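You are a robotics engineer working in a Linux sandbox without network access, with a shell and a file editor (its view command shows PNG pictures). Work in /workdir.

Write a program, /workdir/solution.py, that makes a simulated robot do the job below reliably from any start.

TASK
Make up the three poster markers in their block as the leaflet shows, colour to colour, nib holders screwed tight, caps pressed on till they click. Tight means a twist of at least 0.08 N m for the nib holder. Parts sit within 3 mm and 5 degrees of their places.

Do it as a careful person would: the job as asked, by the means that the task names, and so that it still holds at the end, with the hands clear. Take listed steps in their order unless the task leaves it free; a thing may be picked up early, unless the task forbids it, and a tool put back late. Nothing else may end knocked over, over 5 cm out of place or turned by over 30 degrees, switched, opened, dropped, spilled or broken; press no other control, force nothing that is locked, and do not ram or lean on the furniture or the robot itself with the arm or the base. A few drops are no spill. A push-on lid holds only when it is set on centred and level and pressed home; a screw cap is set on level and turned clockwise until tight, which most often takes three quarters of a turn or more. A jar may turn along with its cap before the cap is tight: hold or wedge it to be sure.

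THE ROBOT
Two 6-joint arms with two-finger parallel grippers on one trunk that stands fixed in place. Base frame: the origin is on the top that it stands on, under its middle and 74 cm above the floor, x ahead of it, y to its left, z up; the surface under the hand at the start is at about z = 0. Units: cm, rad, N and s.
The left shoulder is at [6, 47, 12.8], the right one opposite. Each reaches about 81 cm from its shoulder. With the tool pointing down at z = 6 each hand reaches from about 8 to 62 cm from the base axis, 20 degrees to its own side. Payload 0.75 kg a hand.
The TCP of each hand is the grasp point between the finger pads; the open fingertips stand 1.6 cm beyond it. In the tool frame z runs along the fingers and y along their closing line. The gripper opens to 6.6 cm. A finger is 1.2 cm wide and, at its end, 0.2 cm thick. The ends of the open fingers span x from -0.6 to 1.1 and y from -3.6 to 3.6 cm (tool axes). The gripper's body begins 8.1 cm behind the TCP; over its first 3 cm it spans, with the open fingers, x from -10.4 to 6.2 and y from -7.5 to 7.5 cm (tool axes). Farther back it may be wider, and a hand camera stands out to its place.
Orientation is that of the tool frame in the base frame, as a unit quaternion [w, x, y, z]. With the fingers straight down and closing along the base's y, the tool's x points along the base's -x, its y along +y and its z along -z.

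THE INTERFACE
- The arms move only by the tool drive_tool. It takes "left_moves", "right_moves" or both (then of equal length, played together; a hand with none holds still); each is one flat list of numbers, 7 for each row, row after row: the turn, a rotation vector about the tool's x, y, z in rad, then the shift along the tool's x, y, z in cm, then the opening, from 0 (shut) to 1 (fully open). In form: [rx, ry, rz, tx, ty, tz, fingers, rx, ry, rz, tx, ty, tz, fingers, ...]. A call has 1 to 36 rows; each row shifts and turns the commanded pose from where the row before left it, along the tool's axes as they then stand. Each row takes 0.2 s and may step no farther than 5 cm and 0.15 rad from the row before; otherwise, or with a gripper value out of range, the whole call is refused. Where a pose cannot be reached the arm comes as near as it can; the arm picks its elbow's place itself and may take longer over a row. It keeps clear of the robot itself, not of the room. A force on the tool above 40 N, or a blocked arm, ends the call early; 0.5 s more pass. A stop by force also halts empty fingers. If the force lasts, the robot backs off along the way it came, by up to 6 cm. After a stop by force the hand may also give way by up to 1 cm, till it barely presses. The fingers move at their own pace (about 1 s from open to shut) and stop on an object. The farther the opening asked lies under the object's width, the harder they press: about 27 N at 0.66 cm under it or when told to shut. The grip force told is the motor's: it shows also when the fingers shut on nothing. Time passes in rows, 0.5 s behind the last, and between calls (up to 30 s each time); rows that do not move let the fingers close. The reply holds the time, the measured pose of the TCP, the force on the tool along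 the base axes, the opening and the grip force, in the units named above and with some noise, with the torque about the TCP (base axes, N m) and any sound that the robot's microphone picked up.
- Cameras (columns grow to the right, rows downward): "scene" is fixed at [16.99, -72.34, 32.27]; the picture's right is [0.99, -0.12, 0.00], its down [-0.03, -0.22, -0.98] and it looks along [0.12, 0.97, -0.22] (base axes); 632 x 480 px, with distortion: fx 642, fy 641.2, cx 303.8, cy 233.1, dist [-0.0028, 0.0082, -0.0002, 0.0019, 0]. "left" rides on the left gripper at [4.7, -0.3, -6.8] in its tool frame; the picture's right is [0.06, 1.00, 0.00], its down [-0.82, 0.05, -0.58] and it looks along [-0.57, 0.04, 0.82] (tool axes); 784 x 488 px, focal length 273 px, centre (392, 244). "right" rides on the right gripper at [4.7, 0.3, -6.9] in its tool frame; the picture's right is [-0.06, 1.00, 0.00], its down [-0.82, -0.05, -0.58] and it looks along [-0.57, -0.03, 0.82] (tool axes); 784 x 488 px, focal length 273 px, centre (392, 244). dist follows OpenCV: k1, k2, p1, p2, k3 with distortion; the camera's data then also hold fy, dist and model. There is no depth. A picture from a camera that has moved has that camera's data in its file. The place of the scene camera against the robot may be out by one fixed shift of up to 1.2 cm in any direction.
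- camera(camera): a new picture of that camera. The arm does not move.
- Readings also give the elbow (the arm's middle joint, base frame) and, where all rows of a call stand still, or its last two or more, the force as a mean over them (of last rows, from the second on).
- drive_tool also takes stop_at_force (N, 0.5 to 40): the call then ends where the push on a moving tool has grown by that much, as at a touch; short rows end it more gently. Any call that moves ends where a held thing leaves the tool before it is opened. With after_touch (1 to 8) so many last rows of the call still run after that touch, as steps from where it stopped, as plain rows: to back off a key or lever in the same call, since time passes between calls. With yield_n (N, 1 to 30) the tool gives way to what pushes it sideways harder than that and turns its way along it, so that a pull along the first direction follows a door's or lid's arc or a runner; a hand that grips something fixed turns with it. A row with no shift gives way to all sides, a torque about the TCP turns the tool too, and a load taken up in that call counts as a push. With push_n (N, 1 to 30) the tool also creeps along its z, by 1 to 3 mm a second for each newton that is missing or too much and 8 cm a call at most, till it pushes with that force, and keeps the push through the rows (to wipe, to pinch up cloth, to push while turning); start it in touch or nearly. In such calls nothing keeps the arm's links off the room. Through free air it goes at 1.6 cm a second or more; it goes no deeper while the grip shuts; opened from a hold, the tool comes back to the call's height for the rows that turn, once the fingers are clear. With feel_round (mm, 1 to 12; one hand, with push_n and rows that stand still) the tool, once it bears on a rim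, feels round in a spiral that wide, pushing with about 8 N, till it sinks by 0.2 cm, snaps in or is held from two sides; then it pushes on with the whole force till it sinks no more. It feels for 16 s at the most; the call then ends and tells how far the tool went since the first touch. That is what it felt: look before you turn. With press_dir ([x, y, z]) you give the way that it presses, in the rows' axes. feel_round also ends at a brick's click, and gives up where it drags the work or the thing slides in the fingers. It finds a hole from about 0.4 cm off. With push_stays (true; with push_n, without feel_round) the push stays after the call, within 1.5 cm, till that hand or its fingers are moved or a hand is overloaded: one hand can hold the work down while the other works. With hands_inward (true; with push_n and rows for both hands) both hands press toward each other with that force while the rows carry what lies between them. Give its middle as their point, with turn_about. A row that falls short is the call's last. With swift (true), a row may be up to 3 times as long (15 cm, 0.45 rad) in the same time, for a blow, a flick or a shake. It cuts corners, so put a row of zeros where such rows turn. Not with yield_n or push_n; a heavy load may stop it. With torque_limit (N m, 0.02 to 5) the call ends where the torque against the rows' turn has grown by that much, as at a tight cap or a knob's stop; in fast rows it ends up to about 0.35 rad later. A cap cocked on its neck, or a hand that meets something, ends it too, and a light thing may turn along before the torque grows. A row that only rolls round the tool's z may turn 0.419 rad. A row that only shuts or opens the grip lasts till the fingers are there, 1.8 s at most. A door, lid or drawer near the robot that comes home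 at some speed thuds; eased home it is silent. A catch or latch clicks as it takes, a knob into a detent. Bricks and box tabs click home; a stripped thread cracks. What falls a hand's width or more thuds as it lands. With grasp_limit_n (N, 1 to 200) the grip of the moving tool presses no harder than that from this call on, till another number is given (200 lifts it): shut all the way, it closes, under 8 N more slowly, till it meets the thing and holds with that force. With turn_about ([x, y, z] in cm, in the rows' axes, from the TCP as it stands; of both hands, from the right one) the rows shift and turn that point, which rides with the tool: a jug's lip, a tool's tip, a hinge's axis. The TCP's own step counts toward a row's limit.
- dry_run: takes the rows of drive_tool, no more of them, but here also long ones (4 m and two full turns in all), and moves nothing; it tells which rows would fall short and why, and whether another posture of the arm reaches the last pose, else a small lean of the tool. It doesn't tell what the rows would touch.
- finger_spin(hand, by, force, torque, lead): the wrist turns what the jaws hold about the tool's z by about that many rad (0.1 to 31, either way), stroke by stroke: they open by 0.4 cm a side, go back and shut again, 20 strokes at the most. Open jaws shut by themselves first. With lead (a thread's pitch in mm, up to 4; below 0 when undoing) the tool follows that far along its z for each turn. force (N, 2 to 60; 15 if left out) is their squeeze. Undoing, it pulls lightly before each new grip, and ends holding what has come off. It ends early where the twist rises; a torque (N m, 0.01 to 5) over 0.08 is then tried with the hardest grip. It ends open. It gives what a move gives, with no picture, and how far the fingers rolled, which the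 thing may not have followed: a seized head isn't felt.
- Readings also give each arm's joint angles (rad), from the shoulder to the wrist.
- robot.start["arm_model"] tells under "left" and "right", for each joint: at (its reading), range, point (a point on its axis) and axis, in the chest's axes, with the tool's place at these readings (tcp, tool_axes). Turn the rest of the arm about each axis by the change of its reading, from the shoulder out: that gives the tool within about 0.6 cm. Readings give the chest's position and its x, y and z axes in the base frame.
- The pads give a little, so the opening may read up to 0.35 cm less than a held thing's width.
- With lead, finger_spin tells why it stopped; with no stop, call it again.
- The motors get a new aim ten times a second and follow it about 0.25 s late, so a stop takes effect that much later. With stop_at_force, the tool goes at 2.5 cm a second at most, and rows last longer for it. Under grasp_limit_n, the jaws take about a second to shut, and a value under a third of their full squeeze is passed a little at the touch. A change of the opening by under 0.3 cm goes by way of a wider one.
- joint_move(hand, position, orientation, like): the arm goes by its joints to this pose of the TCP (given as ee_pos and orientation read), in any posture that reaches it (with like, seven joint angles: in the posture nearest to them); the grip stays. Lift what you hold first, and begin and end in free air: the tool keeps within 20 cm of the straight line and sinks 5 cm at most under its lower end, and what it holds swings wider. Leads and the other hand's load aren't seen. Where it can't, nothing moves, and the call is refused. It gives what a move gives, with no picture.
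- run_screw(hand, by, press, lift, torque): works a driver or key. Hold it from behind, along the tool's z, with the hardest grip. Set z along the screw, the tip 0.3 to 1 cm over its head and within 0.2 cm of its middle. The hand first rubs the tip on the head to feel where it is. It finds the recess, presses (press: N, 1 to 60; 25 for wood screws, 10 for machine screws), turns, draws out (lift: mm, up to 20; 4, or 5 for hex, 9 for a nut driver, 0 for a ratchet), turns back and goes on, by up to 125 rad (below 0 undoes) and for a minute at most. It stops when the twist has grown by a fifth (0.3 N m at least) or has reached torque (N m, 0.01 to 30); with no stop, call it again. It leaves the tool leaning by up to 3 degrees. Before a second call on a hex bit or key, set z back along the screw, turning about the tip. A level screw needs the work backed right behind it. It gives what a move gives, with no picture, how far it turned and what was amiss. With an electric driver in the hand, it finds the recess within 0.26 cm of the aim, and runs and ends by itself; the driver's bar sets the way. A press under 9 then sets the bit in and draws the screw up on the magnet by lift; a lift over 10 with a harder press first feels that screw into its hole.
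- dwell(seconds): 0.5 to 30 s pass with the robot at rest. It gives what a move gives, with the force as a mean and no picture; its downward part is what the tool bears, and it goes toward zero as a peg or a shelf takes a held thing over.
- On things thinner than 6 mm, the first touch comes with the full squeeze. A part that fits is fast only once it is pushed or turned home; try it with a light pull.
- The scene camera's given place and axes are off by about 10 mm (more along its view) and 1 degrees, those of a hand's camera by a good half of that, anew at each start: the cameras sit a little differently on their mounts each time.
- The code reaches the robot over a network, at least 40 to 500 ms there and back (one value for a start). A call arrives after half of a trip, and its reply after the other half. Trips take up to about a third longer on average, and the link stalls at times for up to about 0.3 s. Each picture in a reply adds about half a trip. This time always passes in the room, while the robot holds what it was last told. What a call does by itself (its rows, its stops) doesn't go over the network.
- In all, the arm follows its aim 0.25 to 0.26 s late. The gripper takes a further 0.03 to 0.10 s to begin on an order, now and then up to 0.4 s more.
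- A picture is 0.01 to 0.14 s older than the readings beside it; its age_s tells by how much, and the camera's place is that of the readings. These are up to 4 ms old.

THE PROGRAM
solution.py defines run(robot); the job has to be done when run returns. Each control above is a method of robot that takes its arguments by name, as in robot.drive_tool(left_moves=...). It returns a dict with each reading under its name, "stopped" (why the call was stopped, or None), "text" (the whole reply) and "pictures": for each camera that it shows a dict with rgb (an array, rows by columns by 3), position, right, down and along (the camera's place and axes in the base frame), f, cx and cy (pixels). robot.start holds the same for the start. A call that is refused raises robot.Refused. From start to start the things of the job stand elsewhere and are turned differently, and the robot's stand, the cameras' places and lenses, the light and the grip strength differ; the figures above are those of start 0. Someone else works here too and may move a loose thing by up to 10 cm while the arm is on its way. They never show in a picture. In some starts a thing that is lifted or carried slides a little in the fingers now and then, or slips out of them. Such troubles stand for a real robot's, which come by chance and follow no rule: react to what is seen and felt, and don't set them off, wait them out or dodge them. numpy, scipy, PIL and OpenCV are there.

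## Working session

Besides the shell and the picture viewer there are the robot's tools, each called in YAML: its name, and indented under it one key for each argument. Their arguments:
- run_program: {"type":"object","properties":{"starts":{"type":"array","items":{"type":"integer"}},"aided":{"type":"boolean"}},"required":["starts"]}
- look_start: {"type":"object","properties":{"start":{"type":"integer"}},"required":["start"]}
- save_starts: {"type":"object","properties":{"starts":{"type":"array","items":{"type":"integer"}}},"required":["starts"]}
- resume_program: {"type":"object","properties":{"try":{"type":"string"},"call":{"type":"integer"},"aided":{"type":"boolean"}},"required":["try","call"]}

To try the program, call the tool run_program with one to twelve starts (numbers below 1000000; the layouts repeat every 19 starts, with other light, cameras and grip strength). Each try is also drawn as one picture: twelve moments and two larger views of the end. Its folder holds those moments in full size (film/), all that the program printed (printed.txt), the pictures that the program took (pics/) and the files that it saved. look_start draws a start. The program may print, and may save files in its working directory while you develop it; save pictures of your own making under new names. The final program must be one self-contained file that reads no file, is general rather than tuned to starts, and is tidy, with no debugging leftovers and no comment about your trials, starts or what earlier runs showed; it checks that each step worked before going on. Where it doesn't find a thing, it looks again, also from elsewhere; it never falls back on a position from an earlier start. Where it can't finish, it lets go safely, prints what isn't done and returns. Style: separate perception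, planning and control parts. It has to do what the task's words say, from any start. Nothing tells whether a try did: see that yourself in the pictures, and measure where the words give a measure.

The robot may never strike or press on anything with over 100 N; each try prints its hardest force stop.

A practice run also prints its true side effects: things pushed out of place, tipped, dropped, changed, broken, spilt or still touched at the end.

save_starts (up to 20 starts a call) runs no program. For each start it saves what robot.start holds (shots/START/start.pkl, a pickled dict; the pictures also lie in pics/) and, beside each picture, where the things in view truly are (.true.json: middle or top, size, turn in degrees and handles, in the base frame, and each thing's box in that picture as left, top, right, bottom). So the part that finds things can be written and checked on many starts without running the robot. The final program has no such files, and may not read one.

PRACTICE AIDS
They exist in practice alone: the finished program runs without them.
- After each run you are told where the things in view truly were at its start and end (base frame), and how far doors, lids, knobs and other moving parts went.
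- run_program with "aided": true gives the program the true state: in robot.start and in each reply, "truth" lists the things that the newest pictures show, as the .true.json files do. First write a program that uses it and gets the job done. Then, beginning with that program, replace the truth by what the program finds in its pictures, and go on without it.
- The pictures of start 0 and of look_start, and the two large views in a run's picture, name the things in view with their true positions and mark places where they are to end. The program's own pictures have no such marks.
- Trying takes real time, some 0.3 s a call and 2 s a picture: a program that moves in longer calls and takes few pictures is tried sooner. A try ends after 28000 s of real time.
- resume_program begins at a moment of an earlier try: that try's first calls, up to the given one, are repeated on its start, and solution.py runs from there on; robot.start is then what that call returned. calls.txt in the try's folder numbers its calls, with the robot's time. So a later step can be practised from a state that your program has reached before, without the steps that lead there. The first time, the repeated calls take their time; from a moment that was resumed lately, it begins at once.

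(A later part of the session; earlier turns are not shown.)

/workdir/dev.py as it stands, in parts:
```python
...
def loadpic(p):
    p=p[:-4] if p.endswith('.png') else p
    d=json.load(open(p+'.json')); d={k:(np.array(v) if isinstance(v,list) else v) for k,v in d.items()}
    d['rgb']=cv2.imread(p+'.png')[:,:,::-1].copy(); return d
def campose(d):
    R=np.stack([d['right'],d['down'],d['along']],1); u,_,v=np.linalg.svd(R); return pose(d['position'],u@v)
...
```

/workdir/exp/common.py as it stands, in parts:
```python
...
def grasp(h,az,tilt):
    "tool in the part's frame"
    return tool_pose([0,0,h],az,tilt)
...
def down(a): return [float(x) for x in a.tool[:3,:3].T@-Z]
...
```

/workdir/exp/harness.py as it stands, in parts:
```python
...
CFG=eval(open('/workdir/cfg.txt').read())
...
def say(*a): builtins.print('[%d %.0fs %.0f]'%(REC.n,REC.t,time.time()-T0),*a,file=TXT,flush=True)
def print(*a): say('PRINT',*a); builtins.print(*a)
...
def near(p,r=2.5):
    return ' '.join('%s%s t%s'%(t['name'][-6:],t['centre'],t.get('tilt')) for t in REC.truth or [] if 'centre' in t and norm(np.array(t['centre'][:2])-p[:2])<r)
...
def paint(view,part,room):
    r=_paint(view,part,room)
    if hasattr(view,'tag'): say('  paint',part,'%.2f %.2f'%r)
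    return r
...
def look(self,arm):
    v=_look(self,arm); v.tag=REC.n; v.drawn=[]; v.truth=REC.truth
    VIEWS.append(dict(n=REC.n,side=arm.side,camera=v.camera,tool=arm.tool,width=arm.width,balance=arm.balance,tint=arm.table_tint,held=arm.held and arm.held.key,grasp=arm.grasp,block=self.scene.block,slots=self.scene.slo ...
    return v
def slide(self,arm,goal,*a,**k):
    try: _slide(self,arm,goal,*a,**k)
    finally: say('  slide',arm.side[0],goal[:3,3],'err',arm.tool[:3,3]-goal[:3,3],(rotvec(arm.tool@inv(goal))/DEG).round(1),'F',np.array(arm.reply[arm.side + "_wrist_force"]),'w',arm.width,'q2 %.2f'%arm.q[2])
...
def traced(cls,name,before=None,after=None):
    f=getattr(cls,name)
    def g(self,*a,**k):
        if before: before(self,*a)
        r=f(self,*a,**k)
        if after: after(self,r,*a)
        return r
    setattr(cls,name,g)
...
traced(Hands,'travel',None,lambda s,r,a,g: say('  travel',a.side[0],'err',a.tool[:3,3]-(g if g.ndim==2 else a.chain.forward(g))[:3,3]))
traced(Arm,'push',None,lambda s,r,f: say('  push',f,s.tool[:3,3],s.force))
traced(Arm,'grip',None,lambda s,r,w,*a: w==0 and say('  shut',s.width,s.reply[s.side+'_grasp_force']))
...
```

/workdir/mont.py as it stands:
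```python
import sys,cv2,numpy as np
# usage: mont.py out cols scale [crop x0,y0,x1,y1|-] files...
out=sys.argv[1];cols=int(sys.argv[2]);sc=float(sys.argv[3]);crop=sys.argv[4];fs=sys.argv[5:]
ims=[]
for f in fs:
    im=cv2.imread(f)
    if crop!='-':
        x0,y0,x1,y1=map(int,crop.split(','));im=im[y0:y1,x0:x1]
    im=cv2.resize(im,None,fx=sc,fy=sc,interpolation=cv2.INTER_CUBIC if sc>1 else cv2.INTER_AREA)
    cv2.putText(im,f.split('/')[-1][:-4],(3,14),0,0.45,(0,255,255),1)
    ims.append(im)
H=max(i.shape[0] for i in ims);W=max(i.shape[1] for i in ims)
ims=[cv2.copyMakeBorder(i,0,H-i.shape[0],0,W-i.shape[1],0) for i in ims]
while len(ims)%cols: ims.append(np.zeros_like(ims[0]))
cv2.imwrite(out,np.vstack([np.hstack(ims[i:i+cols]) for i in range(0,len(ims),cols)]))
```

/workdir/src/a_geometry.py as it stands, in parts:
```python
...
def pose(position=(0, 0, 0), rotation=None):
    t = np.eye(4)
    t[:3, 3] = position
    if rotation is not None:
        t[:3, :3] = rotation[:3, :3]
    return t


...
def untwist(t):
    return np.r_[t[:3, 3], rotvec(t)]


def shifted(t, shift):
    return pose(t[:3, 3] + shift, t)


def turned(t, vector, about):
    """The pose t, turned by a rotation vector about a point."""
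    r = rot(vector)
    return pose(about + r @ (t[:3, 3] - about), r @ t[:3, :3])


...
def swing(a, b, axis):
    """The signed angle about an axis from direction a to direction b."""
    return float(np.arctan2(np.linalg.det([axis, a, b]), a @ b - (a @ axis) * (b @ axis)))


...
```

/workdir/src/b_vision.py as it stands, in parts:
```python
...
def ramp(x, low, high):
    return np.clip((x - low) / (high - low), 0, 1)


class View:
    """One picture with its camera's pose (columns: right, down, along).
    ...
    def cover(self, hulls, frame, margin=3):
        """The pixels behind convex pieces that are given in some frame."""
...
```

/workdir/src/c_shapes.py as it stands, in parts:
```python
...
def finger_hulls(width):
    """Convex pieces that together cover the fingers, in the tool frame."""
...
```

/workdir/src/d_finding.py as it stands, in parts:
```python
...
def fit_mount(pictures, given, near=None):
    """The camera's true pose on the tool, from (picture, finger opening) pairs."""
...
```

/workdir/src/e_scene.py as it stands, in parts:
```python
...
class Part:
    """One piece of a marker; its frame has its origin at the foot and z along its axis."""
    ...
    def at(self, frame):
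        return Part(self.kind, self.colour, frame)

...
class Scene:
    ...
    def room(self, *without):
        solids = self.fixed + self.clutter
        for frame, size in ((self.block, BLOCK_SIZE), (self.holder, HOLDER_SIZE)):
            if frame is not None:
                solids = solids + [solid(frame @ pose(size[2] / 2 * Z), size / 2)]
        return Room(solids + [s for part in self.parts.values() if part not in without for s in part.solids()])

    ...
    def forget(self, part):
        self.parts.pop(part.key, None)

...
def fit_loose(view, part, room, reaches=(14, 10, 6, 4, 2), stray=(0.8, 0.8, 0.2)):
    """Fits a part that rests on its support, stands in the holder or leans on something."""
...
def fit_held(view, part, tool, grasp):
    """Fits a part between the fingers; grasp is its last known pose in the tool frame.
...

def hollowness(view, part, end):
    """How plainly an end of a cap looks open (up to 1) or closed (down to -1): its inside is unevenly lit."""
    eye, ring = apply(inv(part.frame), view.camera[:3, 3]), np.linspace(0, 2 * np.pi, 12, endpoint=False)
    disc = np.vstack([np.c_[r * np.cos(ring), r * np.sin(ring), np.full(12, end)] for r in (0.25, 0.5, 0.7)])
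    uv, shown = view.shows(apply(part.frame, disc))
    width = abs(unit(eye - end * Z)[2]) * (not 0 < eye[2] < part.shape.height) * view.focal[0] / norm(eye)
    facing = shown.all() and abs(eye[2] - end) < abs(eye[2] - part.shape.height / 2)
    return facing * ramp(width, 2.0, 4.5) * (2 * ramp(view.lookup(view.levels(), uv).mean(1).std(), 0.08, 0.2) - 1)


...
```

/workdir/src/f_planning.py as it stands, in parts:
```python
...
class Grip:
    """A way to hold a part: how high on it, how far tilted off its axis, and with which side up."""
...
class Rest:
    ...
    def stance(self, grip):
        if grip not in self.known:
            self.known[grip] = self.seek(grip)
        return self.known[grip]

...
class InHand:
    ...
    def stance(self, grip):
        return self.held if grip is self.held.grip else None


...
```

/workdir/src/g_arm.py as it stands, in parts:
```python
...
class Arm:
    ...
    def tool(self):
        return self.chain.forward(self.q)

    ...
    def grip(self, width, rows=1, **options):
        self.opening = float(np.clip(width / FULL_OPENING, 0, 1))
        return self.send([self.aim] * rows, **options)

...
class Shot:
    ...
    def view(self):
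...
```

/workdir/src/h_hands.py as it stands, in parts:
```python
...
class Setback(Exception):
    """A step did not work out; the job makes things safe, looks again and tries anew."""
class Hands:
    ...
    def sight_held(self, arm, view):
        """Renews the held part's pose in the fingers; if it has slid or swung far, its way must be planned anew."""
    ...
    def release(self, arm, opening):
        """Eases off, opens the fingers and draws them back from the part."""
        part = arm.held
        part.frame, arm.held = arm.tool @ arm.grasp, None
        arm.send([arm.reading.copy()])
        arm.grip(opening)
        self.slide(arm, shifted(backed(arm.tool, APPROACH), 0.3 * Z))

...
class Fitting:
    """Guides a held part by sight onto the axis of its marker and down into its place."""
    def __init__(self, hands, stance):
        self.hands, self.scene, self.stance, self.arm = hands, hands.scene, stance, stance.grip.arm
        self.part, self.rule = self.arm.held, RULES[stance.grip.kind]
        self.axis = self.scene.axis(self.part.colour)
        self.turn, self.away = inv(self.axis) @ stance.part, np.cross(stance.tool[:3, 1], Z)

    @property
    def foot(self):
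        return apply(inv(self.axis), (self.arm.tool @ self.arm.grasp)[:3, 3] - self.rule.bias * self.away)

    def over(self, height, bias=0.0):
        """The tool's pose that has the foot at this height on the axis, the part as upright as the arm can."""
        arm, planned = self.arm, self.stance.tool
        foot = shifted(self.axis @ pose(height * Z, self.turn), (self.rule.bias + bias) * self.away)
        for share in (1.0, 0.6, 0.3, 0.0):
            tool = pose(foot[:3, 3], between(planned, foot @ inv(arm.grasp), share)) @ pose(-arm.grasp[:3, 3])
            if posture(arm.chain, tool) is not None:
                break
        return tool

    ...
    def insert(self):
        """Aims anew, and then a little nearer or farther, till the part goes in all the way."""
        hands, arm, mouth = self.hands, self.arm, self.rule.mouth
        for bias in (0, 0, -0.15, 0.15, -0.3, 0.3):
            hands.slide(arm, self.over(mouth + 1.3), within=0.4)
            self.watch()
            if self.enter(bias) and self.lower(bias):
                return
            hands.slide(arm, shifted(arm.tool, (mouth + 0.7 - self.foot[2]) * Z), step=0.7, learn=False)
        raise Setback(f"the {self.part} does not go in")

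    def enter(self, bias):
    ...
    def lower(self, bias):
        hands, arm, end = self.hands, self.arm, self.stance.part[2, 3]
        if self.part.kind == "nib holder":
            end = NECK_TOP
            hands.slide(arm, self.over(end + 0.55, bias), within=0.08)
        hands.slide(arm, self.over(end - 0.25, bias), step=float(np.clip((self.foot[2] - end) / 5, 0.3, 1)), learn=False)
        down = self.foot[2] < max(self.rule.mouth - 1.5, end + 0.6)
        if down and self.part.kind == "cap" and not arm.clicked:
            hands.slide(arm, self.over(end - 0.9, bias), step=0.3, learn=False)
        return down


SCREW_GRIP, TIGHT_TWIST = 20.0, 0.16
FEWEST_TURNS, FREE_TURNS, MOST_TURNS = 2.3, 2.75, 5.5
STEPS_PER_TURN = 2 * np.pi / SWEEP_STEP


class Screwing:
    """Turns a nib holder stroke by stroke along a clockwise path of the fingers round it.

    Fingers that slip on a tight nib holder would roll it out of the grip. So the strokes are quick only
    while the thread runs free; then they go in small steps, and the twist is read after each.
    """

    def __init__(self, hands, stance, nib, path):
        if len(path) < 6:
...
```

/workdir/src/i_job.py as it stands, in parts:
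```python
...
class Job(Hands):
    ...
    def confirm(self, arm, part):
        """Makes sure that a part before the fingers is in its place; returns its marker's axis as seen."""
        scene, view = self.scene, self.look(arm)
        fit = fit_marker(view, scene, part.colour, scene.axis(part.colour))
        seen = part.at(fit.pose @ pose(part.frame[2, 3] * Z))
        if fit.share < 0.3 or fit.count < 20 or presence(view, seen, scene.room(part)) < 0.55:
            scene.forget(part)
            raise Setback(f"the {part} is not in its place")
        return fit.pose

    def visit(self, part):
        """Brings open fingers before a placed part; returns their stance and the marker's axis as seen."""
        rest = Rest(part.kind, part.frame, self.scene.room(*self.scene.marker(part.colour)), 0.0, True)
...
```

```bash
cd /workdir
cat exp/ed.py; cat exp/drop.py; cat lg.sh; cat exp/sum.py; cat dev.py | head -40
```

```text
def sub(path, old, new, count=1):
    path='/workdir/'+path
    s=open(path).read()
    assert old in s, (path, old[:60])
    open(path,'w').write(s.replace(old,new,count))
def swap(path, start, end, new):
    path='/workdir/'+path
    s=open(path).read(); a=s.index(start); b=s.index(end,a) if end else len(s)
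    open(path,'w').write(s[:a]+new+s[b:])


# dev only: lets one part of each listed kind fall at a random moment of its carry
import random
class Faults: pass
FA=Faults(); FA.todo=None
def fault_setup(job):
    seed=int(np.asarray(job.robot.start['pictures']['left']['rgb']).astype(int).sum())%100003+CFG.get('seed',0)
    FA.rng=random.Random(seed); kinds=list(CFG.get('drop',()))
    FA.rng.shuffle(kinds); kinds=kinds[:CFG.get('ndrop',4)]
    FA.todo={k:[FA.rng.randrange(3),FA.rng.choice([0.0,FA.rng.random(),FA.rng.random()])] for k in kinds}
    say('FAULTS',FA.todo)
_travel2=Hands.travel
def travel2(self,arm,goal):
    if FA.todo is None: fault_setup(self)
    part=arm.held
    if part and part.kind in FA.todo and not getattr(part,'carried',False):
        part.carried=True; job=FA.todo[part.kind]; job[0]-=1
        if job[0]<0:
            del FA.todo[part.kind]; path=self.way(arm,goal)
            if path:
                k=int(job[1]*len(path))
                if k: arm.follow(path[:k],rest=False,learn=False)
                say('DROP',part,'at',(arm.tool@arm.grasp)[:3,3],'share %.2f'%job[1])
                arm.grip(arm.width+1.0); arm.grip(0); self.check_hold(arm)
                return _travel2(self,arm,goal)
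    return _travel2(self,arm,goal)
Hands.travel=travel2
_tour2=Hands.tour
def tour2(self,arm,further):
    shots=_tour2(self,arm,further)
    if self.scene.block is not None:
        for t in REC.truth or []:
            if 'centre' in t and t['name'].split()[-1] in('barrel','cartridge','holder','cap') and t['name']!='divider holder': FA.__dict__.setdefault('seen',{})[t['name']+str(t['centre'])]=t.get('tilt')
        say('  TRUTH',FA.__dict__.pop('seen',None))
    return shots
Hands.tour=tour2
#!/bin/bash
# lg.sh run [regex to keep] [width]
sed 's/  */ /g; s/\[ /[/g; s/ \]/]/g' /workdir/runs/$1/log.txt | grep -E "${2:-.}" | grep -v -E "${4:-NOTHING}" | cut -c1-${3:-170}
# summary of runs: final truth against the goal, setbacks, oddities
import sys,glob,pickle,re,numpy as np
for d in sorted(glob.glob('/workdir/runs/%s_*'%sys.argv[1])):
    L=open(d+'/log.txt').read()
    print(d.split('_')[-1],'turns',' '.join(re.findall(r'SCREWED.* (\S+)\n',L)),'feel',L.count('went since'),'blocked',len(re.findall('BLOCKED|STUCK',L)),'press',L.count('PRESS'),
          'other',len([l for l in L.split('\n') if '<<' in l and not re.search('heard: snap$|went since|torque',l)]),'|',' '.join(re.findall(r'PRINT (?:Setback: )?(.*)',L)).replace('All three markers are made up.','OK')[:260])
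import glob,sys,json,pickle
_src=''.join(open(f).read() for f in sorted(glob.glob('/workdir/src/[a-z]_*.py')))
exec(compile(_src,'all.py','exec'))
np.set_printoptions(precision=3, suppress=True, linewidth=200)
def loadpic(p):
    p=p[:-4] if p.endswith('.png') else p
    d=json.load(open(p+'.json')); d={k:(np.array(v) if isinstance(v,list) else v) for k,v in d.items()}
    d['rgb']=cv2.imread(p+'.png')[:,:,::-1].copy(); return d
def campose(d):
    R=np.stack([d['right'],d['down'],d['along']],1); u,_,v=np.linalg.svd(R); return pose(d['position'],u@v)
def qpose(rep,side):
    q=rep[side+'_orientation']; return pose(rep[side+'_ee_pos'],Rotation.from_quat([q[1],q[2],q[3],q[0]]).as_matrix())
def loadrun(run):
    L=pickle.load(open(run+'/log.pkl','rb')); fs=[f for f in sorted(glob.glob(run+'/pics/*.png')) if '/000_' not in f]
    pics=[e for e in L['log'] if e['kind']=='pic']
    for e,f in zip(pics,fs): e['file']=f
    return L['start'],pics,L['log']
from tools import zoom
def viewof(e,run=None):
    v=View(loadpic(e['file']),e['camera']); v.hidden=v.cover(finger_hulls(e['width']),e['tool']); return v
def overlay(view,items,box=None,s=4,gain=1.5,pad=25):
    """items: list of (outline, pose)"""
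    pts=[view.project(apply(T,np.vstack([p[0] for p in o.parts]))) for o,T in items if o.parts]
    allp=np.vstack(pts)
    if box is None:
        lo=np.maximum(allp.min(0)-pad,0).astype(int); hi=np.minimum(allp.max(0)+pad,[view.width,view.height]).astype(int); box=(*lo,*hi)
    x0,y0,x1,y1=box
    im=np.clip(view.image[:,:,::-1]*gain,0,255).astype(np.uint8)
    z=zoom(im,x0,y0,x1,y1,s)
    for p in allp:
        q=(p-[x0,y0]+.5)*s-.5
        if np.abs(q).max()<1e4: cv2.circle(z,(int(round(q[0])),int(round(q[1]))),1,(0,255,255),-1)
    return z
def sheet(ims,out,cols=3):
    H=max(i.shape[0] for i in ims);W=max(i.shape[1] for i in ims)
    ims=[cv2.copyMakeBorder(i,0,H-i.shape[0],0,W-i.shape[1],0) for i in ims]
    while len(ims)%cols: ims.append(np.zeros_like(ims[0]))
    cv2.imwrite(out,np.vstack([np.hstack(ims[i:i+cols]) for i in range(0,len(ims),cols)]))
def eye_in(T,view): return apply(inv(T),view.camera[:3,3])
def truth_of(n):
```

```bash
cd /workdir && cat > /tmp/s1.py <<'E'
from dev import *
P='/workdir/runs/050_start137/pics/'
q=[-0.014, -0.521, 0.853, 0.007]
T=pose([25.12, -2.02, 14.49],Rotation.from_quat([q[1],q[2],q[3],q[0]]).as_matrix())
given=inv(T)@campose(loadpic('/workdir/runs/054_start137/pics/411_right.png'))
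pics=[(loadpic(P+'%03d_right.png'%n),w) for n,w in ((23,6.59),(25,6.59),(28,6.59),(4,3.3))]
mount,sh=fit_mount(pics,given); print(sh,untwist(inv(given)@mount))
g=Grip(None,'nib holder',1.8,0,False); grasp=inv(g.tool); part=Part('nib holder','red',np.eye(4))
def V(f):
    v=View(loadpic(f),mount); v.fingers=v.hidden=v.cover(finger_hulls(2.26),np.eye(4)); return v
for f in (P+'402_right.png',P+'404_right.png'):
    fit=fit_held(V(f),part,np.eye(4),grasp); grasp=fit.pose; print(f[-13:],fit.x[:3],fit.x[4]/DEG,fit.share,fit.count,grasp[:3,3])
for r,n,t in ((51,409,1),(54,411,0),(55,412,1),(56,413,8),(52,414,10),(53,416,20)):
    v=V('/workdir/runs/%03d_start137/pics/%d_right.png'%(r,n))
    out=[]
    for s in (0,-.2,.2):
        fit=fit_held(v,part,np.eye(4),turned(grasp,s*Y,g.pad)); out.append('%.1f deg %.2f n%d'%(swing(grasp[:3,2],fit.pose[:3,2],Y)/DEG,fit.share,fit.count))
    print('true',t,out)
E
./py /tmp/s1.py
```

```text
0.9496911693923176 [ 0.472 -0.115 -0.618  0.003  0.002 -0.003]
402_right.png [ 0.134  0.001 -0.156] -0.20851179876710726 0.9064475723675319 63.451330065727234 [ 0.454 -0.004  2.545]
404_right.png [ 0.008 -0.001 -0.016] -0.16041957908910717 0.8605393613289509 60.23775529302657 [ 0.455 -0.008  2.531]
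true 1 ['-0.0 deg 0.86 n60', '-0.9 deg 0.76 n50', '-0.1 deg 0.87 n62']
true 0 ['0.3 deg 0.86 n59', '-0.3 deg 0.78 n51', '0.1 deg 0.86 n61']
true 1 ['0.1 deg 0.87 n61', '-0.5 deg 0.82 n55', '-0.1 deg 0.88 n63']
true 8 ['8.2 deg 0.80 n59', '-2.2 deg 0.19 n12', '8.6 deg 0.84 n64']
true 10 ['9.4 deg 0.82 n62', '-3.1 deg 0.17 n10', '9.8 deg 0.84 n65']
true 20 ['17.9 deg 0.62 n48', '-1.5 deg 0.14 n9', '20.4 deg 0.76 n60']
```

```bash
cd /workdir && cat > /tmp/e1.py <<'E'
from exp.ed import *
H='src/h_hands.py'
sub(H,'''        self.turn, self.away = inv(self.axis) @ stance.part, np.cross(stance.tool[:3, 1], Z)
''','''        self.turn, self.away = inv(self.axis) @ stance.part, np.cross(stance.tool[:3, 1], Z)
        self.bias = self.rule.bias
''')
sub(H,"[:3, 3] - self.rule.bias * self.away)","[:3, 3] - self.bias * self.away)")
sub(H,"(self.rule.bias + bias) * self.away)","(self.bias + bias) * self.away)")
sub(H,'''            if self.enter(bias) and self.lower(bias):
''','''            if self.enter(bias) and (self.land() if self.part.kind == "nib holder" else self.lower(bias)):
''')
sub(H,'''        if self.part.kind == "nib holder":
            end = NECK_TOP
            hands.slide(arm, self.over(end + 0.55, bias), within=0.08)
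''','')
sub(H,'''        return down

''','''        return down

    def land(self):
        """Sets a nib holder on the neck. Where it catches an edge it swings in the fingers, and the aim is moved off that edge."""
        hands, arm = self.hands, self.arm
        for height, options in ((NECK_TOP + 0.55, {"within": 0.08}), (NECK_TOP - 0.25, {"step": 0.3, "learn": False})):
            hands.slide(arm, self.over(height), **options)
            before = arm.grasp
            hands.sight_held(arm, hands.look(arm))
            lean = self.away @ arm.tool[:3, :3] @ (arm.grasp - before)[:3, 2]
            if abs(lean) > 6 * DEG:
                self.bias -= 0.15 * np.sign(lean)
                return False
        return self.foot[2] < NECK_TOP + 0.6

''')
sub('src/e_scene.py','''def hollowness(''','''def find_perched(view, part, room):
    """A short part that has caught askew just over its place, or None."""
    def score(fit):
        return fit.share * paint(view, part.at(fit.pose), room)[0] * ramp(fit.count, 10, 30)

    frames = [shifted(part.frame @ pose(rotation=rot(lean * rot(turn * Z) @ X)), 0.7 * Z)
              for lean in (0.25, 0.5) for turn in np.arange(8) * np.pi / 4]
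    best = max((fit_loose(view, part.at(frame), room, (10, 6, 4, 2), (0.2, 0.2, 0.4)) for frame in frames), key=score)
    return part.at(best.pose) if part.shape.height < 8 and score(best) > 0.45 else None


def hollowness(''')
sub('src/i_job.py','''            scene.forget(part)
            raise Setback(f"the {part} is not in its place")
''','''            scene.forget(part)
            perched = find_perched(view, part, scene.room())
            if perched:
                scene.parts[part.key] = perched
            raise Setback(f"the {part} is not in its place")
''')
E
./py /tmp/e1.py
cat > exp/aimerr.py <<'E'


# dev only: aims the nib holders wrongly; with 'blind' the first landing of each is not checked
ERR=dict(n=0,seen=set())
_finit=Fitting.__init__
def finit(self,hands,stance):
    _finit(self,hands,stance); self.blind=False
    if self.part.kind=='nib holder' and self.part.colour not in ERR['seen']:
        ERR['seen'].add(self.part.colour); e=CFG['aimerr'][ERR['n']%len(CFG['aimerr'])]; self.blind=CFG['blind'][ERR['n']%len(CFG['blind'])]; ERR['n']+=1
        self.bias+=e; say('AIMERR',e,'blind',self.blind,'tilt',stance.grip.tilt)
Fitting.__init__=finit
_land=Fitting.land
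def land(self):
    if self.blind:
        self.hands.slide(self.arm,self.over(NECK_TOP+.55),within=.08); self.hands.slide(self.arm,self.over(NECK_TOP-.25),step=.3,learn=False); return True
    r=_land(self); say('LANDED' if r else 'SWUNG',self.part,self.foot,'bias %.2f'%self.bias); return r
Fitting.land=land
E
cat >> exp/harness.py <<'E'
_fp=find_perched
def find_perched(view,part,room):
    tag=view.__dict__.pop('tag',None); r=_fp(view,part,room)
    say('PERCHED',r and (r.middle,r.frame[:3,2]),near(part.middle)); return r
traced(Hands,'sight_held',None,lambda s,r,a,v: a.held.kind=='nib holder' and say('  nibheld',(a.tool@a.grasp)[:3,3],(a.tool@a.grasp)[:3,2],near((a.tool@a.grasp)[:3,3],1.5)))
E
sed -i "s/say('  push',f,s.tool\[:3,3\],s.force)/say('  push',f,s.tool[:3,3],s.reply[s.side+'_wrist_force'])/" exp/harness.py
echo "{'setbacks':8,'aimerr':(0.3,-0.3,0.35),'blind':(0,0,1)}" > cfg.txt; ./build.sh exp/harness.py exp/aimerr.py; ./py -c "import solution"
```

```text
(no output)
```

run_program:
  starts: [137,134,140]
  aided: true

```text
start 137: the program ran to its end; ended at 936 s after 540 calls; force stops 0; side effects: none; picture: runs/057_start137/film.png
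truly, at the start (base frame, cm): marker block middle [26.7, -7.9, 1.7], turned -71.0 degrees; marker barrel middle [37.8, 34.5, 1.1], turned -73.0 degrees; ink cartridge middle [39.9, -18.0, 6.4], turned -99.0 degrees; marker barrel middle [34.2, 11.0, 1.1], turned -55.0 degrees; ink cartridge middle [39.2, -22.4, 6.4], turned -99.0 degrees; marker barrel middle [19.5, 14.3, 1.1], turned -63.0 degrees; ink cartridge middle [40.6, -13.5, 6.4], turned -99.0 degrees; nib holder middle [20.4, 7.2, 2.7], turned 99.0 degrees; marker cap middle [47.9, -21.2, 1.6], turned 86.0 degrees; nib holder middle [35.3, 17.9, 2.7], turned 9.0 degrees; marker cap middle [46.7, -6.9, 1.6], turned 52.0 degrees; nib holder middle [39.8, 3.9, 2.7], turned 59.0 degrees; marker cap middle [9.2, -16.1, 1.6], turned 25.0 degrees; cartridge holder middle [39.9, -18.0, 2.0], turned -99.0 degrees; memo cube middle [26.5, -31.5, 2.5], turned -87.0 degrees; memo cube middle [36.0, -32.0, 2.5], turned -94.0 degrees
truly, at the end (base frame, cm): marker block middle [26.6, -7.9, 1.7], turned -72.0 degrees; marker barrel middle [24.7, -2.0, 5.9], turned 107.0 degrees; marker barrel middle [26.6, -7.9, 5.9], turned -73.0 degrees; marker barrel middle [28.6, -13.8, 5.9], turned -162.0 degrees; nib holder middle [24.7, -2.0, 12.7], turned 85.0 degrees; marker cap middle [24.7, -2.0, 14.7], turned 121.0 degrees; nib holder middle [26.6, -7.9, 12.7], turned 9.0 degrees; marker cap middle [26.6, -7.9, 14.7], turned -4.0 degrees; nib holder middle [28.6, -13.8, 12.7], turned 54.0 degrees; marker cap middle [28.6, -13.8, 14.7], turned -5.0 degrees; memo cube middle [26.0, -41.0, 2.5], turned -85.0 degrees; memo cube middle [35.5, -41.5, 2.5], turned -96.0 degrees; memo cube middle [26.5, -31.5, 2.5], turned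 -87.0 degrees; memo cube middle [36.0, -32.0, 2.5], turned -94.0 degrees; display base middle [29.5, -60.0, 1.8], turned -90.0 degrees; divider middle [41.6, -56.0, 2.3], turned -90.0 degrees
Setback: the green barrel is not where it was.
All three markers are made up.

start 134: the program ran to its end; ended at 821 s after 475 calls; force stops 0; side effects: none; picture: runs/057_start134/film.png
truly, at the start (base frame, cm): marker block middle [33.0, 8.1, 1.7], turned -88.0 degrees; marker barrel middle [28.8, 41.7, 1.1], turned -76.0 degrees; ink cartridge middle [37.9, -11.0, 6.4], turned -90.0 degrees; marker barrel middle [19.6, 21.2, 1.1], turned -100.0 degrees; ink cartridge middle [37.9, -15.5, 6.4], turned -90.0 degrees; marker barrel middle [18.9, 33.8, 1.1], turned -98.0 degrees; ink cartridge middle [37.9, -6.5, 6.4], turned -90.0 degrees; nib holder middle [24.7, 6.6, 2.7], turned -1.0 degrees; marker cap middle [22.9, 11.0, 1.6], turned -63.0 degrees; nib holder middle [16.0, -16.0, 2.7], turned -91.0 degrees; marker cap middle [22.2, -9.0, 1.6], turned 58.0 degrees; nib holder middle [52.7, -23.2, 2.7], turned -56.0 degrees; marker cap middle [22.1, -17.5, 1.6], turned -127.0 degrees; memo cube middle [26.5, -26.5, 2.5], turned -87.0 degrees; cartridge holder middle [37.9, -11.0, 2.0], turned -90.0 degrees; memo cube middle [36.0, -27.0, 2.5], turned -94.0 degrees
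truly, at the end (base frame, cm): marker block middle [32.9, 8.1, 1.7], turned -89.0 degrees; marker barrel middle [32.7, 14.3, 5.9], turned -90.0 degrees; marker barrel middle [32.9, 8.1, 5.9], turned -180.0 degrees; marker barrel middle [33.0, 1.9, 5.9], turned -90.0 degrees; nib holder middle [32.7, 14.3, 12.7], turned 178.0 degrees; marker cap middle [32.7, 14.3, 14.7], turned 28.0 degrees; nib holder middle [32.9, 8.1, 12.7], turned -109.0 degrees; marker cap middle [32.9, 8.1, 14.7], turned -125.0 degrees; nib holder middle [33.0, 1.9, 12.7], turned -17.0 degrees; marker cap middle [33.0, 1.9, 14.7], turned -70.0 degrees; memo cube middle [26.0, -36.0, 2.5], turned -85.0 degrees; memo cube middle [35.5, -36.5, 2.5], turned -96.0 degrees; memo cube middle [26.5, -26.5, 2.5], turned -87.0 degrees; display base middle [29.5, -55.0, 1.8], turned -90.0 degrees; memo cube middle [36.0, -27.0, 2.5], turned -94.0 degrees; divider middle [41.6, -51.0, 2.3], turned -90.0 degrees
Setback: the green cap is not where it was.
All three markers are made up.

start 140: the program ran to its end; ended at 912 s after 502 calls; force stops 0; side effects: none; picture: runs/057_start140/film.png
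truly, at the start (base frame, cm): marker block middle [22.8, 8.2, 1.7], turned -83.0 degrees; marker barrel middle [20.0, 33.6, 1.1], turned -115.0 degrees; ink cartridge middle [33.1, -14.7, 6.4], turned -86.0 degrees; marker barrel middle [25.8, 22.0, 1.1], turned -84.0 degrees; ink cartridge middle [33.4, -19.2, 6.4], turned -86.0 degrees; marker barrel middle [32.5, 28.4, 1.1], turned -102.0 degrees; ink cartridge middle [32.7, -10.2, 6.4], turned -86.0 degrees; nib holder middle [7.0, 9.7, 2.7], turned -151.0 degrees; marker cap middle [36.0, 3.3, 1.6], turned -167.0 degrees; nib holder middle [23.2, -8.9, 2.7], turned -66.0 degrees; marker cap middle [26.4, -23.6, 1.6], turned 154.0 degrees; nib holder middle [40.2, -19.2, 2.7], turned -16.0 degrees; marker cap middle [35.3, -1.2, 1.6], turned -9.0 degrees; marker leaflet middle [51.9, 16.7, 13.3], turned -95.0 degrees; cartridge holder middle [33.1, -14.7, 2.0], turned -86.0 degrees; memo cube middle [31.0, -32.0, 2.5], turned -94.0 degrees
truly, at the end (base frame, cm): marker block middle [22.7, 8.2, 1.7], turned -84.0 degrees; marker barrel middle [22.0, 14.4, 5.9], turned 94.0 degrees; marker barrel middle [22.7, 8.2, 5.9], turned 95.0 degrees; marker barrel middle [23.3, 2.0, 5.9], turned 95.0 degrees; nib holder middle [22.0, 14.4, 12.7], turned -45.0 degrees; marker cap middle [22.0, 14.4, 14.7], turned -166.0 degrees; nib holder middle [22.7, 8.2, 12.7], turned 100.0 degrees; marker cap middle [22.7, 8.2, 14.7], turned 2.0 degrees; nib holder middle [23.3, 2.0, 12.7], turned 67.0 degrees; marker cap middle [23.3, 2.0, 14.7], turned -20.0 degrees; memo cube middle [30.5, -41.5, 2.5], turned -96.0 degrees; memo cube middle [31.0, -32.0, 2.5], turned -94.0 degrees; memo cube middle [21.5, -31.5, 2.5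], turned -87.0 degrees; divider middle [36.6, -56.0, 2.3], turned -90.0 degrees; display base middle [24.5, -60.0, 1.8], turned -90.0 degrees; divider middle [36.6, -60.0, 2.3], turned -90.0 degrees
Setback: the green nib holder is not in its place.
All three markers are made up.
```

```bash
cd /workdir; for s in 137 134 140; do echo == $s; ./lg.sh 057_start$s 'AIMERR|SWUNG|LANDED|nibheld|PERCHED|PRINT|BLOCKED|STUCK|SCREWED|PLAN.*nib' 175 | sed 's/barrel\[[^]]*\] t[0-9]*//; s/tridge\[[^]]*\] t[0-9]*//; s/^\[\([0-9]*\) [0-9]*s [0-9]*\]/\1/'; done
```

```text
== 137
29 PRINT Setback: the green barrel is not where it was.
192 PLAN green nib holder [40.19 3.91 2.65] r12/1.8 cost 1.8 0s
199 AIMERR 0.3 blind 0 tilt 12
201 nibheld [31.15 -15.48 14.2] [-0.01 -0.01 1.] holder[30.9, -15.4, 16.7] t1
203 nibheld [29.1 -14.06 13.91] [-0.01 -0. 1.]   holder[28.9, -13.9, 16.4] t0
211 nibheld [29.17 -13.74 11.74] [-0.02 -0. 1.]   holder[28.9, -13.6, 14.2] t0
213 nibheld [29.12 -13.79 10.93] [0.08 0.12 0.99]   holder[29.1, -13.3, 13.4] t9
213 SWUNG green nib holder [-0.08 0.13 11.08] bias 0.00
216 nibheld [29.07 -13.9 13.56] [-0.01 0. 1.]   holder[28.9, -13.7, 16.1] t0
224 nibheld [28.98 -13.74 11.62] [0.02 0.04 1.]   holder[28.8, -13.5, 14.2] t2
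226 nibheld [29.07 -13.8 11.69] [-0.03 -0.01 1.]   holder[28.8, -13.7, 14.2] t1
226 SWUNG green nib holder [-0.01 0.12 11.84] bias 0.00
230 nibheld [29. -13.99 14.] [-0.01 0. 1.]   holder[28.8, -13.8, 16.5] t0
238 nibheld [28.91 -13.96 11.19] [-0. 0.01 1.]   holder[28.7, -13.8, 13.7] t1
240 nibheld [29.1 -13.78 11.11] [-0.01 0. 1.]   holder[28.9, -13.6, 13.7] t1
240 LANDED green nib holder [0. 0.09 11.21] bias 0.00
294 SCREWED green nib holder 3.03
294 PLAN blue nib holder [35.69 17.87 2.65] l24/1.8 cost 3.7 0s
302 AIMERR -0.3 blind 0 tilt 24
304 nibheld [24.34 -8.44 13.95] [-0.02 0. 1.] holder[23.7, -8.3, 16.5] t1
306 nibheld [27.09 -7.65 14.24] [-0. 0. 1.] block[26.7, -7.9, 1.7] t0   holder[26.5, -7.5, 16.8] t1
314 nibheld [27. -7.73 11.7] [0.01 0.01 1.] block[26.7, -7.9, 1.7] t0   holder[26.5, -7.6, 14.3] t0
316 nibheld [27.25 -8.04 11.62] [-0. 0.02 1.] block[26.7, -7.9, 1.7] t0   holder[26.7, -7.9, 14.2] t1
316 SWUNG blue nib holder [0.35 0.09 11.63] bias -0.45
319 nibheld [27.09 -7.66 13.9] [0.01 -0.01 1.] block[26.7, -7.9, 1.7] t0   holder[26.6, -7.6, 16.5] t1
327 nibheld [27.13 -7.76 11.69] [0.01 0.01 1.] block[26.7, -7.9, 1.7] t0   holder[26.6, -7.6, 14.3] t0
329 nibheld [27.15 -7.86 11.69] [-0. 0.03 1.] block[26.7, -7.9, 1.7] t0   holder[26.6, -7.7, 14.2] t1
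329 SWUNG blue nib holder [0.14 0.04 11.67] bias -0.45
332 nibheld [26.87 -7.57 14.21] [0.01 -0.01 1.] block[26.7, -7.9, 1.7] t0   holder[26.3, -7.5, 16.8] t1
336 BLOCKED blue nib holder [0.11 0.02 12.73]
339 nibheld [26.98 -7.63 14.34] [0.02 -0. 1.] block[26.7, -7.9, 1.7] t0   holder[26.5, -7.5, 16.9] t1
347 nibheld [27.23 -7.9 11.57] [0.01 0.01 1.] block[26.7, -7.9, 1.7] t0   holder[26.7, -7.7, 14.2] t0
349 nibheld [27.12 -7.91 11.04] [0.01 0.01 1.] block[26.7, -7.9, 1.7] t0   holder[26.6, -7.7, 13.6] t0
349 LANDED blue nib holder [0.15 0.01 11.05] bias -0.45
403 SCREWED blue nib holder 3.07
403 PLAN red nib holder [20.71 7. 2.65] r0/1.8 cost 0.0 1s
411 AIMERR 0.35 blind 1 tilt 0
413 nibheld [27.53 -3.38 14.41] [-0. -0. 1.] holder[27.4, -3.2, 16.8] t1
415 nibheld [25.28 -1.93 14.21] [-0.01 0. 1.]   holder[25.1, -1.7, 16.6] t1
477 SCREWED red nib holder 3.01
540 PRINT All three markers are made up.
== 134
126 BLOCKED red cartridge [-0.2 0.13 11.23]
159 PLAN red nib holder [24.67 6.68 2.65] l0/1.8 cost 0.4 1s
166 AIMERR 0.3 blind 0 tilt 0
169 nibheld [34.97 16.25 14.36] [0.01 0. 1.] holder[35.3, 16.3, 16.9] t1
171 nibheld [32.8 14.19 13.85] [-0.01 -0. 1.]   holder[33.0, 14.2, 16.4] t0
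179 nibheld [32.62 14.17 11.67] [-0.01 -0.01 1.]   holder[32.9, 14.2, 14.3] t0
181 nibheld [32.76 14.04 11.04] [0.03 -0.05 1.]   holder[33.1, 13.9, 13.6] t4
181 LANDED red nib holder [0.04 0.02 11.09] bias 0.15
245 SCREWED red nib holder 3.16
245 PLAN blue nib holder [16. -15.94 2.65] l24/1.8 cost 3.7 0s
252 AIMERR -0.3 blind 0 tilt 24
254 nibheld [30.08 8.26 14.5] [-0. 0.03 1.] holder[30.4, 8.4, 17.1] t1
256 nibheld [32.51 8.6 13.77] [0.01 0. 1.] block[33.0, 8.1, 1.7] t0   holder[32.8, 8.6, 16.4] t1
264 nibheld [32.66 8.62 11.34] [-0. -0.01 1.] block[33.0, 8.1, 1.7] t0   holder[32.9, 8.5, 14.0] t1
266 nibheld [32.82 8.18 11.] [-0. 0.01 1.] block[33.0, 8.1, 1.7] t0   holder[33.1, 8.2, 13.6] t0
266 LANDED blue nib holder [0.3 0.1 11.01] bias -0.45
320 SCREWED blue nib holder 3.09
320 PLAN green nib holder [52.67 -23.28 2.65] r12/1.8 cost 1.8 0s
327 AIMERR 0.35 blind 1 tilt 12
329 nibheld [30.88 3.29 14.18] [-0.02 -0. 1.] holder[30.9, 3.3, 16.8] t1
331 nibheld [33.14 2.09 13.78] [-0.01 0.02 1.]   holder[33.2, 2.1, 16.4] t1
396 SCREWED green nib holder 3.05
437 PRINT Setback: the green cap is not where it was.
475 PRINT All three markers are made up.
== 140
158 PLAN red nib holder [7.41 9.86 2.65] l0/1.8 cost 0.1 1s
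166 AIMERR 0.3 blind 0 tilt 0
169 nibheld [19.76 13.33 14.] [0.01 0. 1.] holder[19.6, 13.2, 16.5] t2
171 nibheld [22.45 14.16 14.02] [-0. -0. 1.]   holder[22.2, 14.1, 16.5] t1
177 nibheld [22.39 14.16 11.68] [0. -0. 1.]   holder[22.2, 14.0, 14.2] t1
179 nibheld [22.51 14.05 11.62] [0.01 -0.04 1.]   holder[22.3, 13.8, 14.2] t3
179 SWUNG red nib holder [0.12 0.09 11.66] bias 0.15
183 nibheld [22.48 14.04 14.09] [-0. 0. 1.]   holder[22.3, 13.9, 16.6] t1
189 nibheld [22.46 14.14 11.5] [-0. 0. 1.]   holder[22.2, 14.0, 14.1] t1
191 nibheld [22.52 14.13 11.09] [-0.01 0.01 1.]   holder[22.3, 14.0, 13.6] t1
191 LANDED red nib holder [0.05 0.09 11.15] bias 0.15
238 SCREWED red nib holder 3.03
238 PLAN blue nib holder [23.46 -8.82 2.65] l0/1.8 cost 0.4 1s
245 AIMERR -0.3 blind 0 tilt 0
248 nibheld [20.4 7.58 14.61] [-0.01 0.03 1.] holder[20.2, 7.5, 17.2] t1
250 nibheld [22.93 8.73 13.92] [-0. -0.01 1.] block[22.8, 8.2, 1.7] t0   holder[22.7, 8.6, 16.5] t1
257 nibheld [23.03 8.46 11.7] [0. 0.01 1.] block[22.8, 8.2, 1.7] t0   holder[22.9, 8.4, 14.2] t1
259 nibheld [23.15 8.24 11.28] [-0.05 0.15 0.99] block[22.8, 8.2, 1.7] t0   holder[22.9, 8.5, 13.8] t9
259 SWUNG blue nib holder [0.17 0.07 11.28] bias -0.30
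262 nibheld [23.1 8.46 13.7] [-0. 0.01 1.] block[22.8, 8.2, 1.7] t0   holder[22.9, 8.4, 16.2] t2
270 nibheld [23.15 8.38 11.59] [-0.01 0.01 1.] block[22.8, 8.2, 1.7] t0   holder[22.9, 8.3, 14.0] t2
272 nibheld [23.16 8.35 11.24] [-0.01 -0. 1.] block[22.8, 8.2, 1.7] t0   holder[22.9, 8.2, 13.7] t2
272 LANDED blue nib holder [0.06 0.1 11.24] bias -0.30
325 SCREWED blue nib holder 3.12
325 PLAN green nib holder [40.33 -19.24 2.65] r0/1.8 cost 0.0 0s
335 AIMERR 0.35 blind 1 tilt 0
337 nibheld [21.51 3.38 14.08] [-0.03 0.01 1.] holder[21.3, 3.3, 16.7] t1
340 nibheld [23.83 2.44 13.79] [-0.02 0.01 1.]   holder[23.7, 2.4, 16.4] t1
352 PERCHED (array([24.3 , 3. , 13.75]), array([0.23, 0.35, 0.91]))   holder[24.1, 2.8, 13.8] t24
352 PRINT Setback: the green nib holder is not in its place.
365 PLAN green nib holder [24.3 3. 13.75] l0/1.8 cost 5.9 6s
374 nibheld [21.31 1.23 14.25] [-0. -0.01 1.] holder[21.2, 1.0, 16.8] t1
376 nibheld [23.62 2.11 13.68] [-0. -0.01 1.]   holder[23.5, 2.0, 16.2] t1
384 nibheld [23.62 2.17 11.6] [-0.01 0.01 1.]   holder[23.5, 2.1, 14.1] t1
386 nibheld [23.65 2.22 10.85] [0. -0. 1.]   holder[23.6, 2.0, 13.4] t1
386 LANDED green nib holder [-0.05 -0.02 10.85] bias -0.15
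440 SCREWED green nib holder 3.03
502 PRINT All three markers are made up.
```

```bash
cd /workdir && cat > /tmp/e2.py <<'E'
from exp.ed import *
H='src/h_hands.py'
sub(H,'''(self.land() if self.part.kind == "nib holder" else self.lower(bias)):''','''down(bias):''')
sub(H,'''        for bias in (0, 0, -0.15, 0.15, -0.3, 0.3):
''','''        down = self.land if self.part.kind == "nib holder" else self.lower
        for bias in (0, 0, -0.15, 0.15, -0.3, 0.3):
''')
sub(H,"def land(self):","def land(self, bias):")
sub(H,"self.over(height), **options)","self.over(height, bias), **options)")
sub('exp/aimerr.py',"def land(self):","def land(self,b):")
sub('exp/aimerr.py',"_land(self)","_land(self,b)")
E
./py /tmp/e2.py
ls runs/050_start134/pics | grep png | tr '\n' ' ' | sed 's/.png//g; s/_left/L/g; s/_right/R/g'; ./lg.sh 057_start134 'PLAN.*cartr|ENTER.*cart|BLOCKED|LOWERED.*cart|STUCK'
```

```text
000L 000R 000_scene 003L 004R 008L 011L 013L 016L 018L 022R 025R 027R 030R 032R 036L 047L 049L 061L 065L 073L 075L 085L 088L 096L 098L 106L 110R 119R 121R 132R 134R 142R 145R 152R 159R 167R 176R 184R 194R 196R 198R 201R 203R 206L 209L 211L 213L 215L 219R 222R 232R 235L 244L 246L 254L 261L 269L 277L 284L 294L 296L 298L 300L 303L 305L 307L 316L 320L 329L 331L 344L 346L 402L 404L 410L 412L 425L 427L 476L 479R 487R 490R 502R 505L 573L 575L 581L 583L 592L 596L 603L 606L 616L 619R 626R 629R 638R [88 163s 203] PLAN red cartridge [37.93 -10.99 6.35] r45/7.0 cost 4.1 2s
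[88 163s 205] PLAN blue cartridge [37.88 -15.49 6.35] r35/9.0 cost 1.4 1s
[98 187s 231] ENTER blue cartridge
[105 197s 245] ENTERED blue cartridge [0.17 0.01 10.42]
[106 200s 249] LOWERED blue cartridge [-0.16 0.15 3.89]
[110 203s 256] PLAN red cartridge [37.93 -10.99 6.35] r45/7.0 cost 2.6 1s
[120 227s 286] ENTER red cartridge
[126 235s 297] BLOCKED red cartridge [-0.2 0.13 11.23]
[133 244s 312] ENTERED red cartridge [0.01 -0.03 9.88]
[134 247s 316] LOWERED red cartridge [-0.12 -0. 5.34]
[138 250s 323] PLAN green cartridge [37.94 -6.5 6.35] l24/10.7 cost 0.2 1s
[147 272s 345] ENTER green cartridge
[154 281s 356] ENTERED green cartridge [0.04 0.11 10.07]
[155 284s 360] LOWERED green cartridge [0.06 0.07 1.45]
```

```bash
cd /workdir && P=runs/050_start134/pics; ./py mont.py view/a.png 4 1.15 250,0,550,330 $P/132_right.png $P/134_right.png $P/142_right.png $P/145_right.png $P/152_right.png $P/167_right.png $P/184_right.png $P/222_right.png $P/244_left.png $P/246_left.png $P/261_left.png $P/284_left.png
```

```text
(no output)
```

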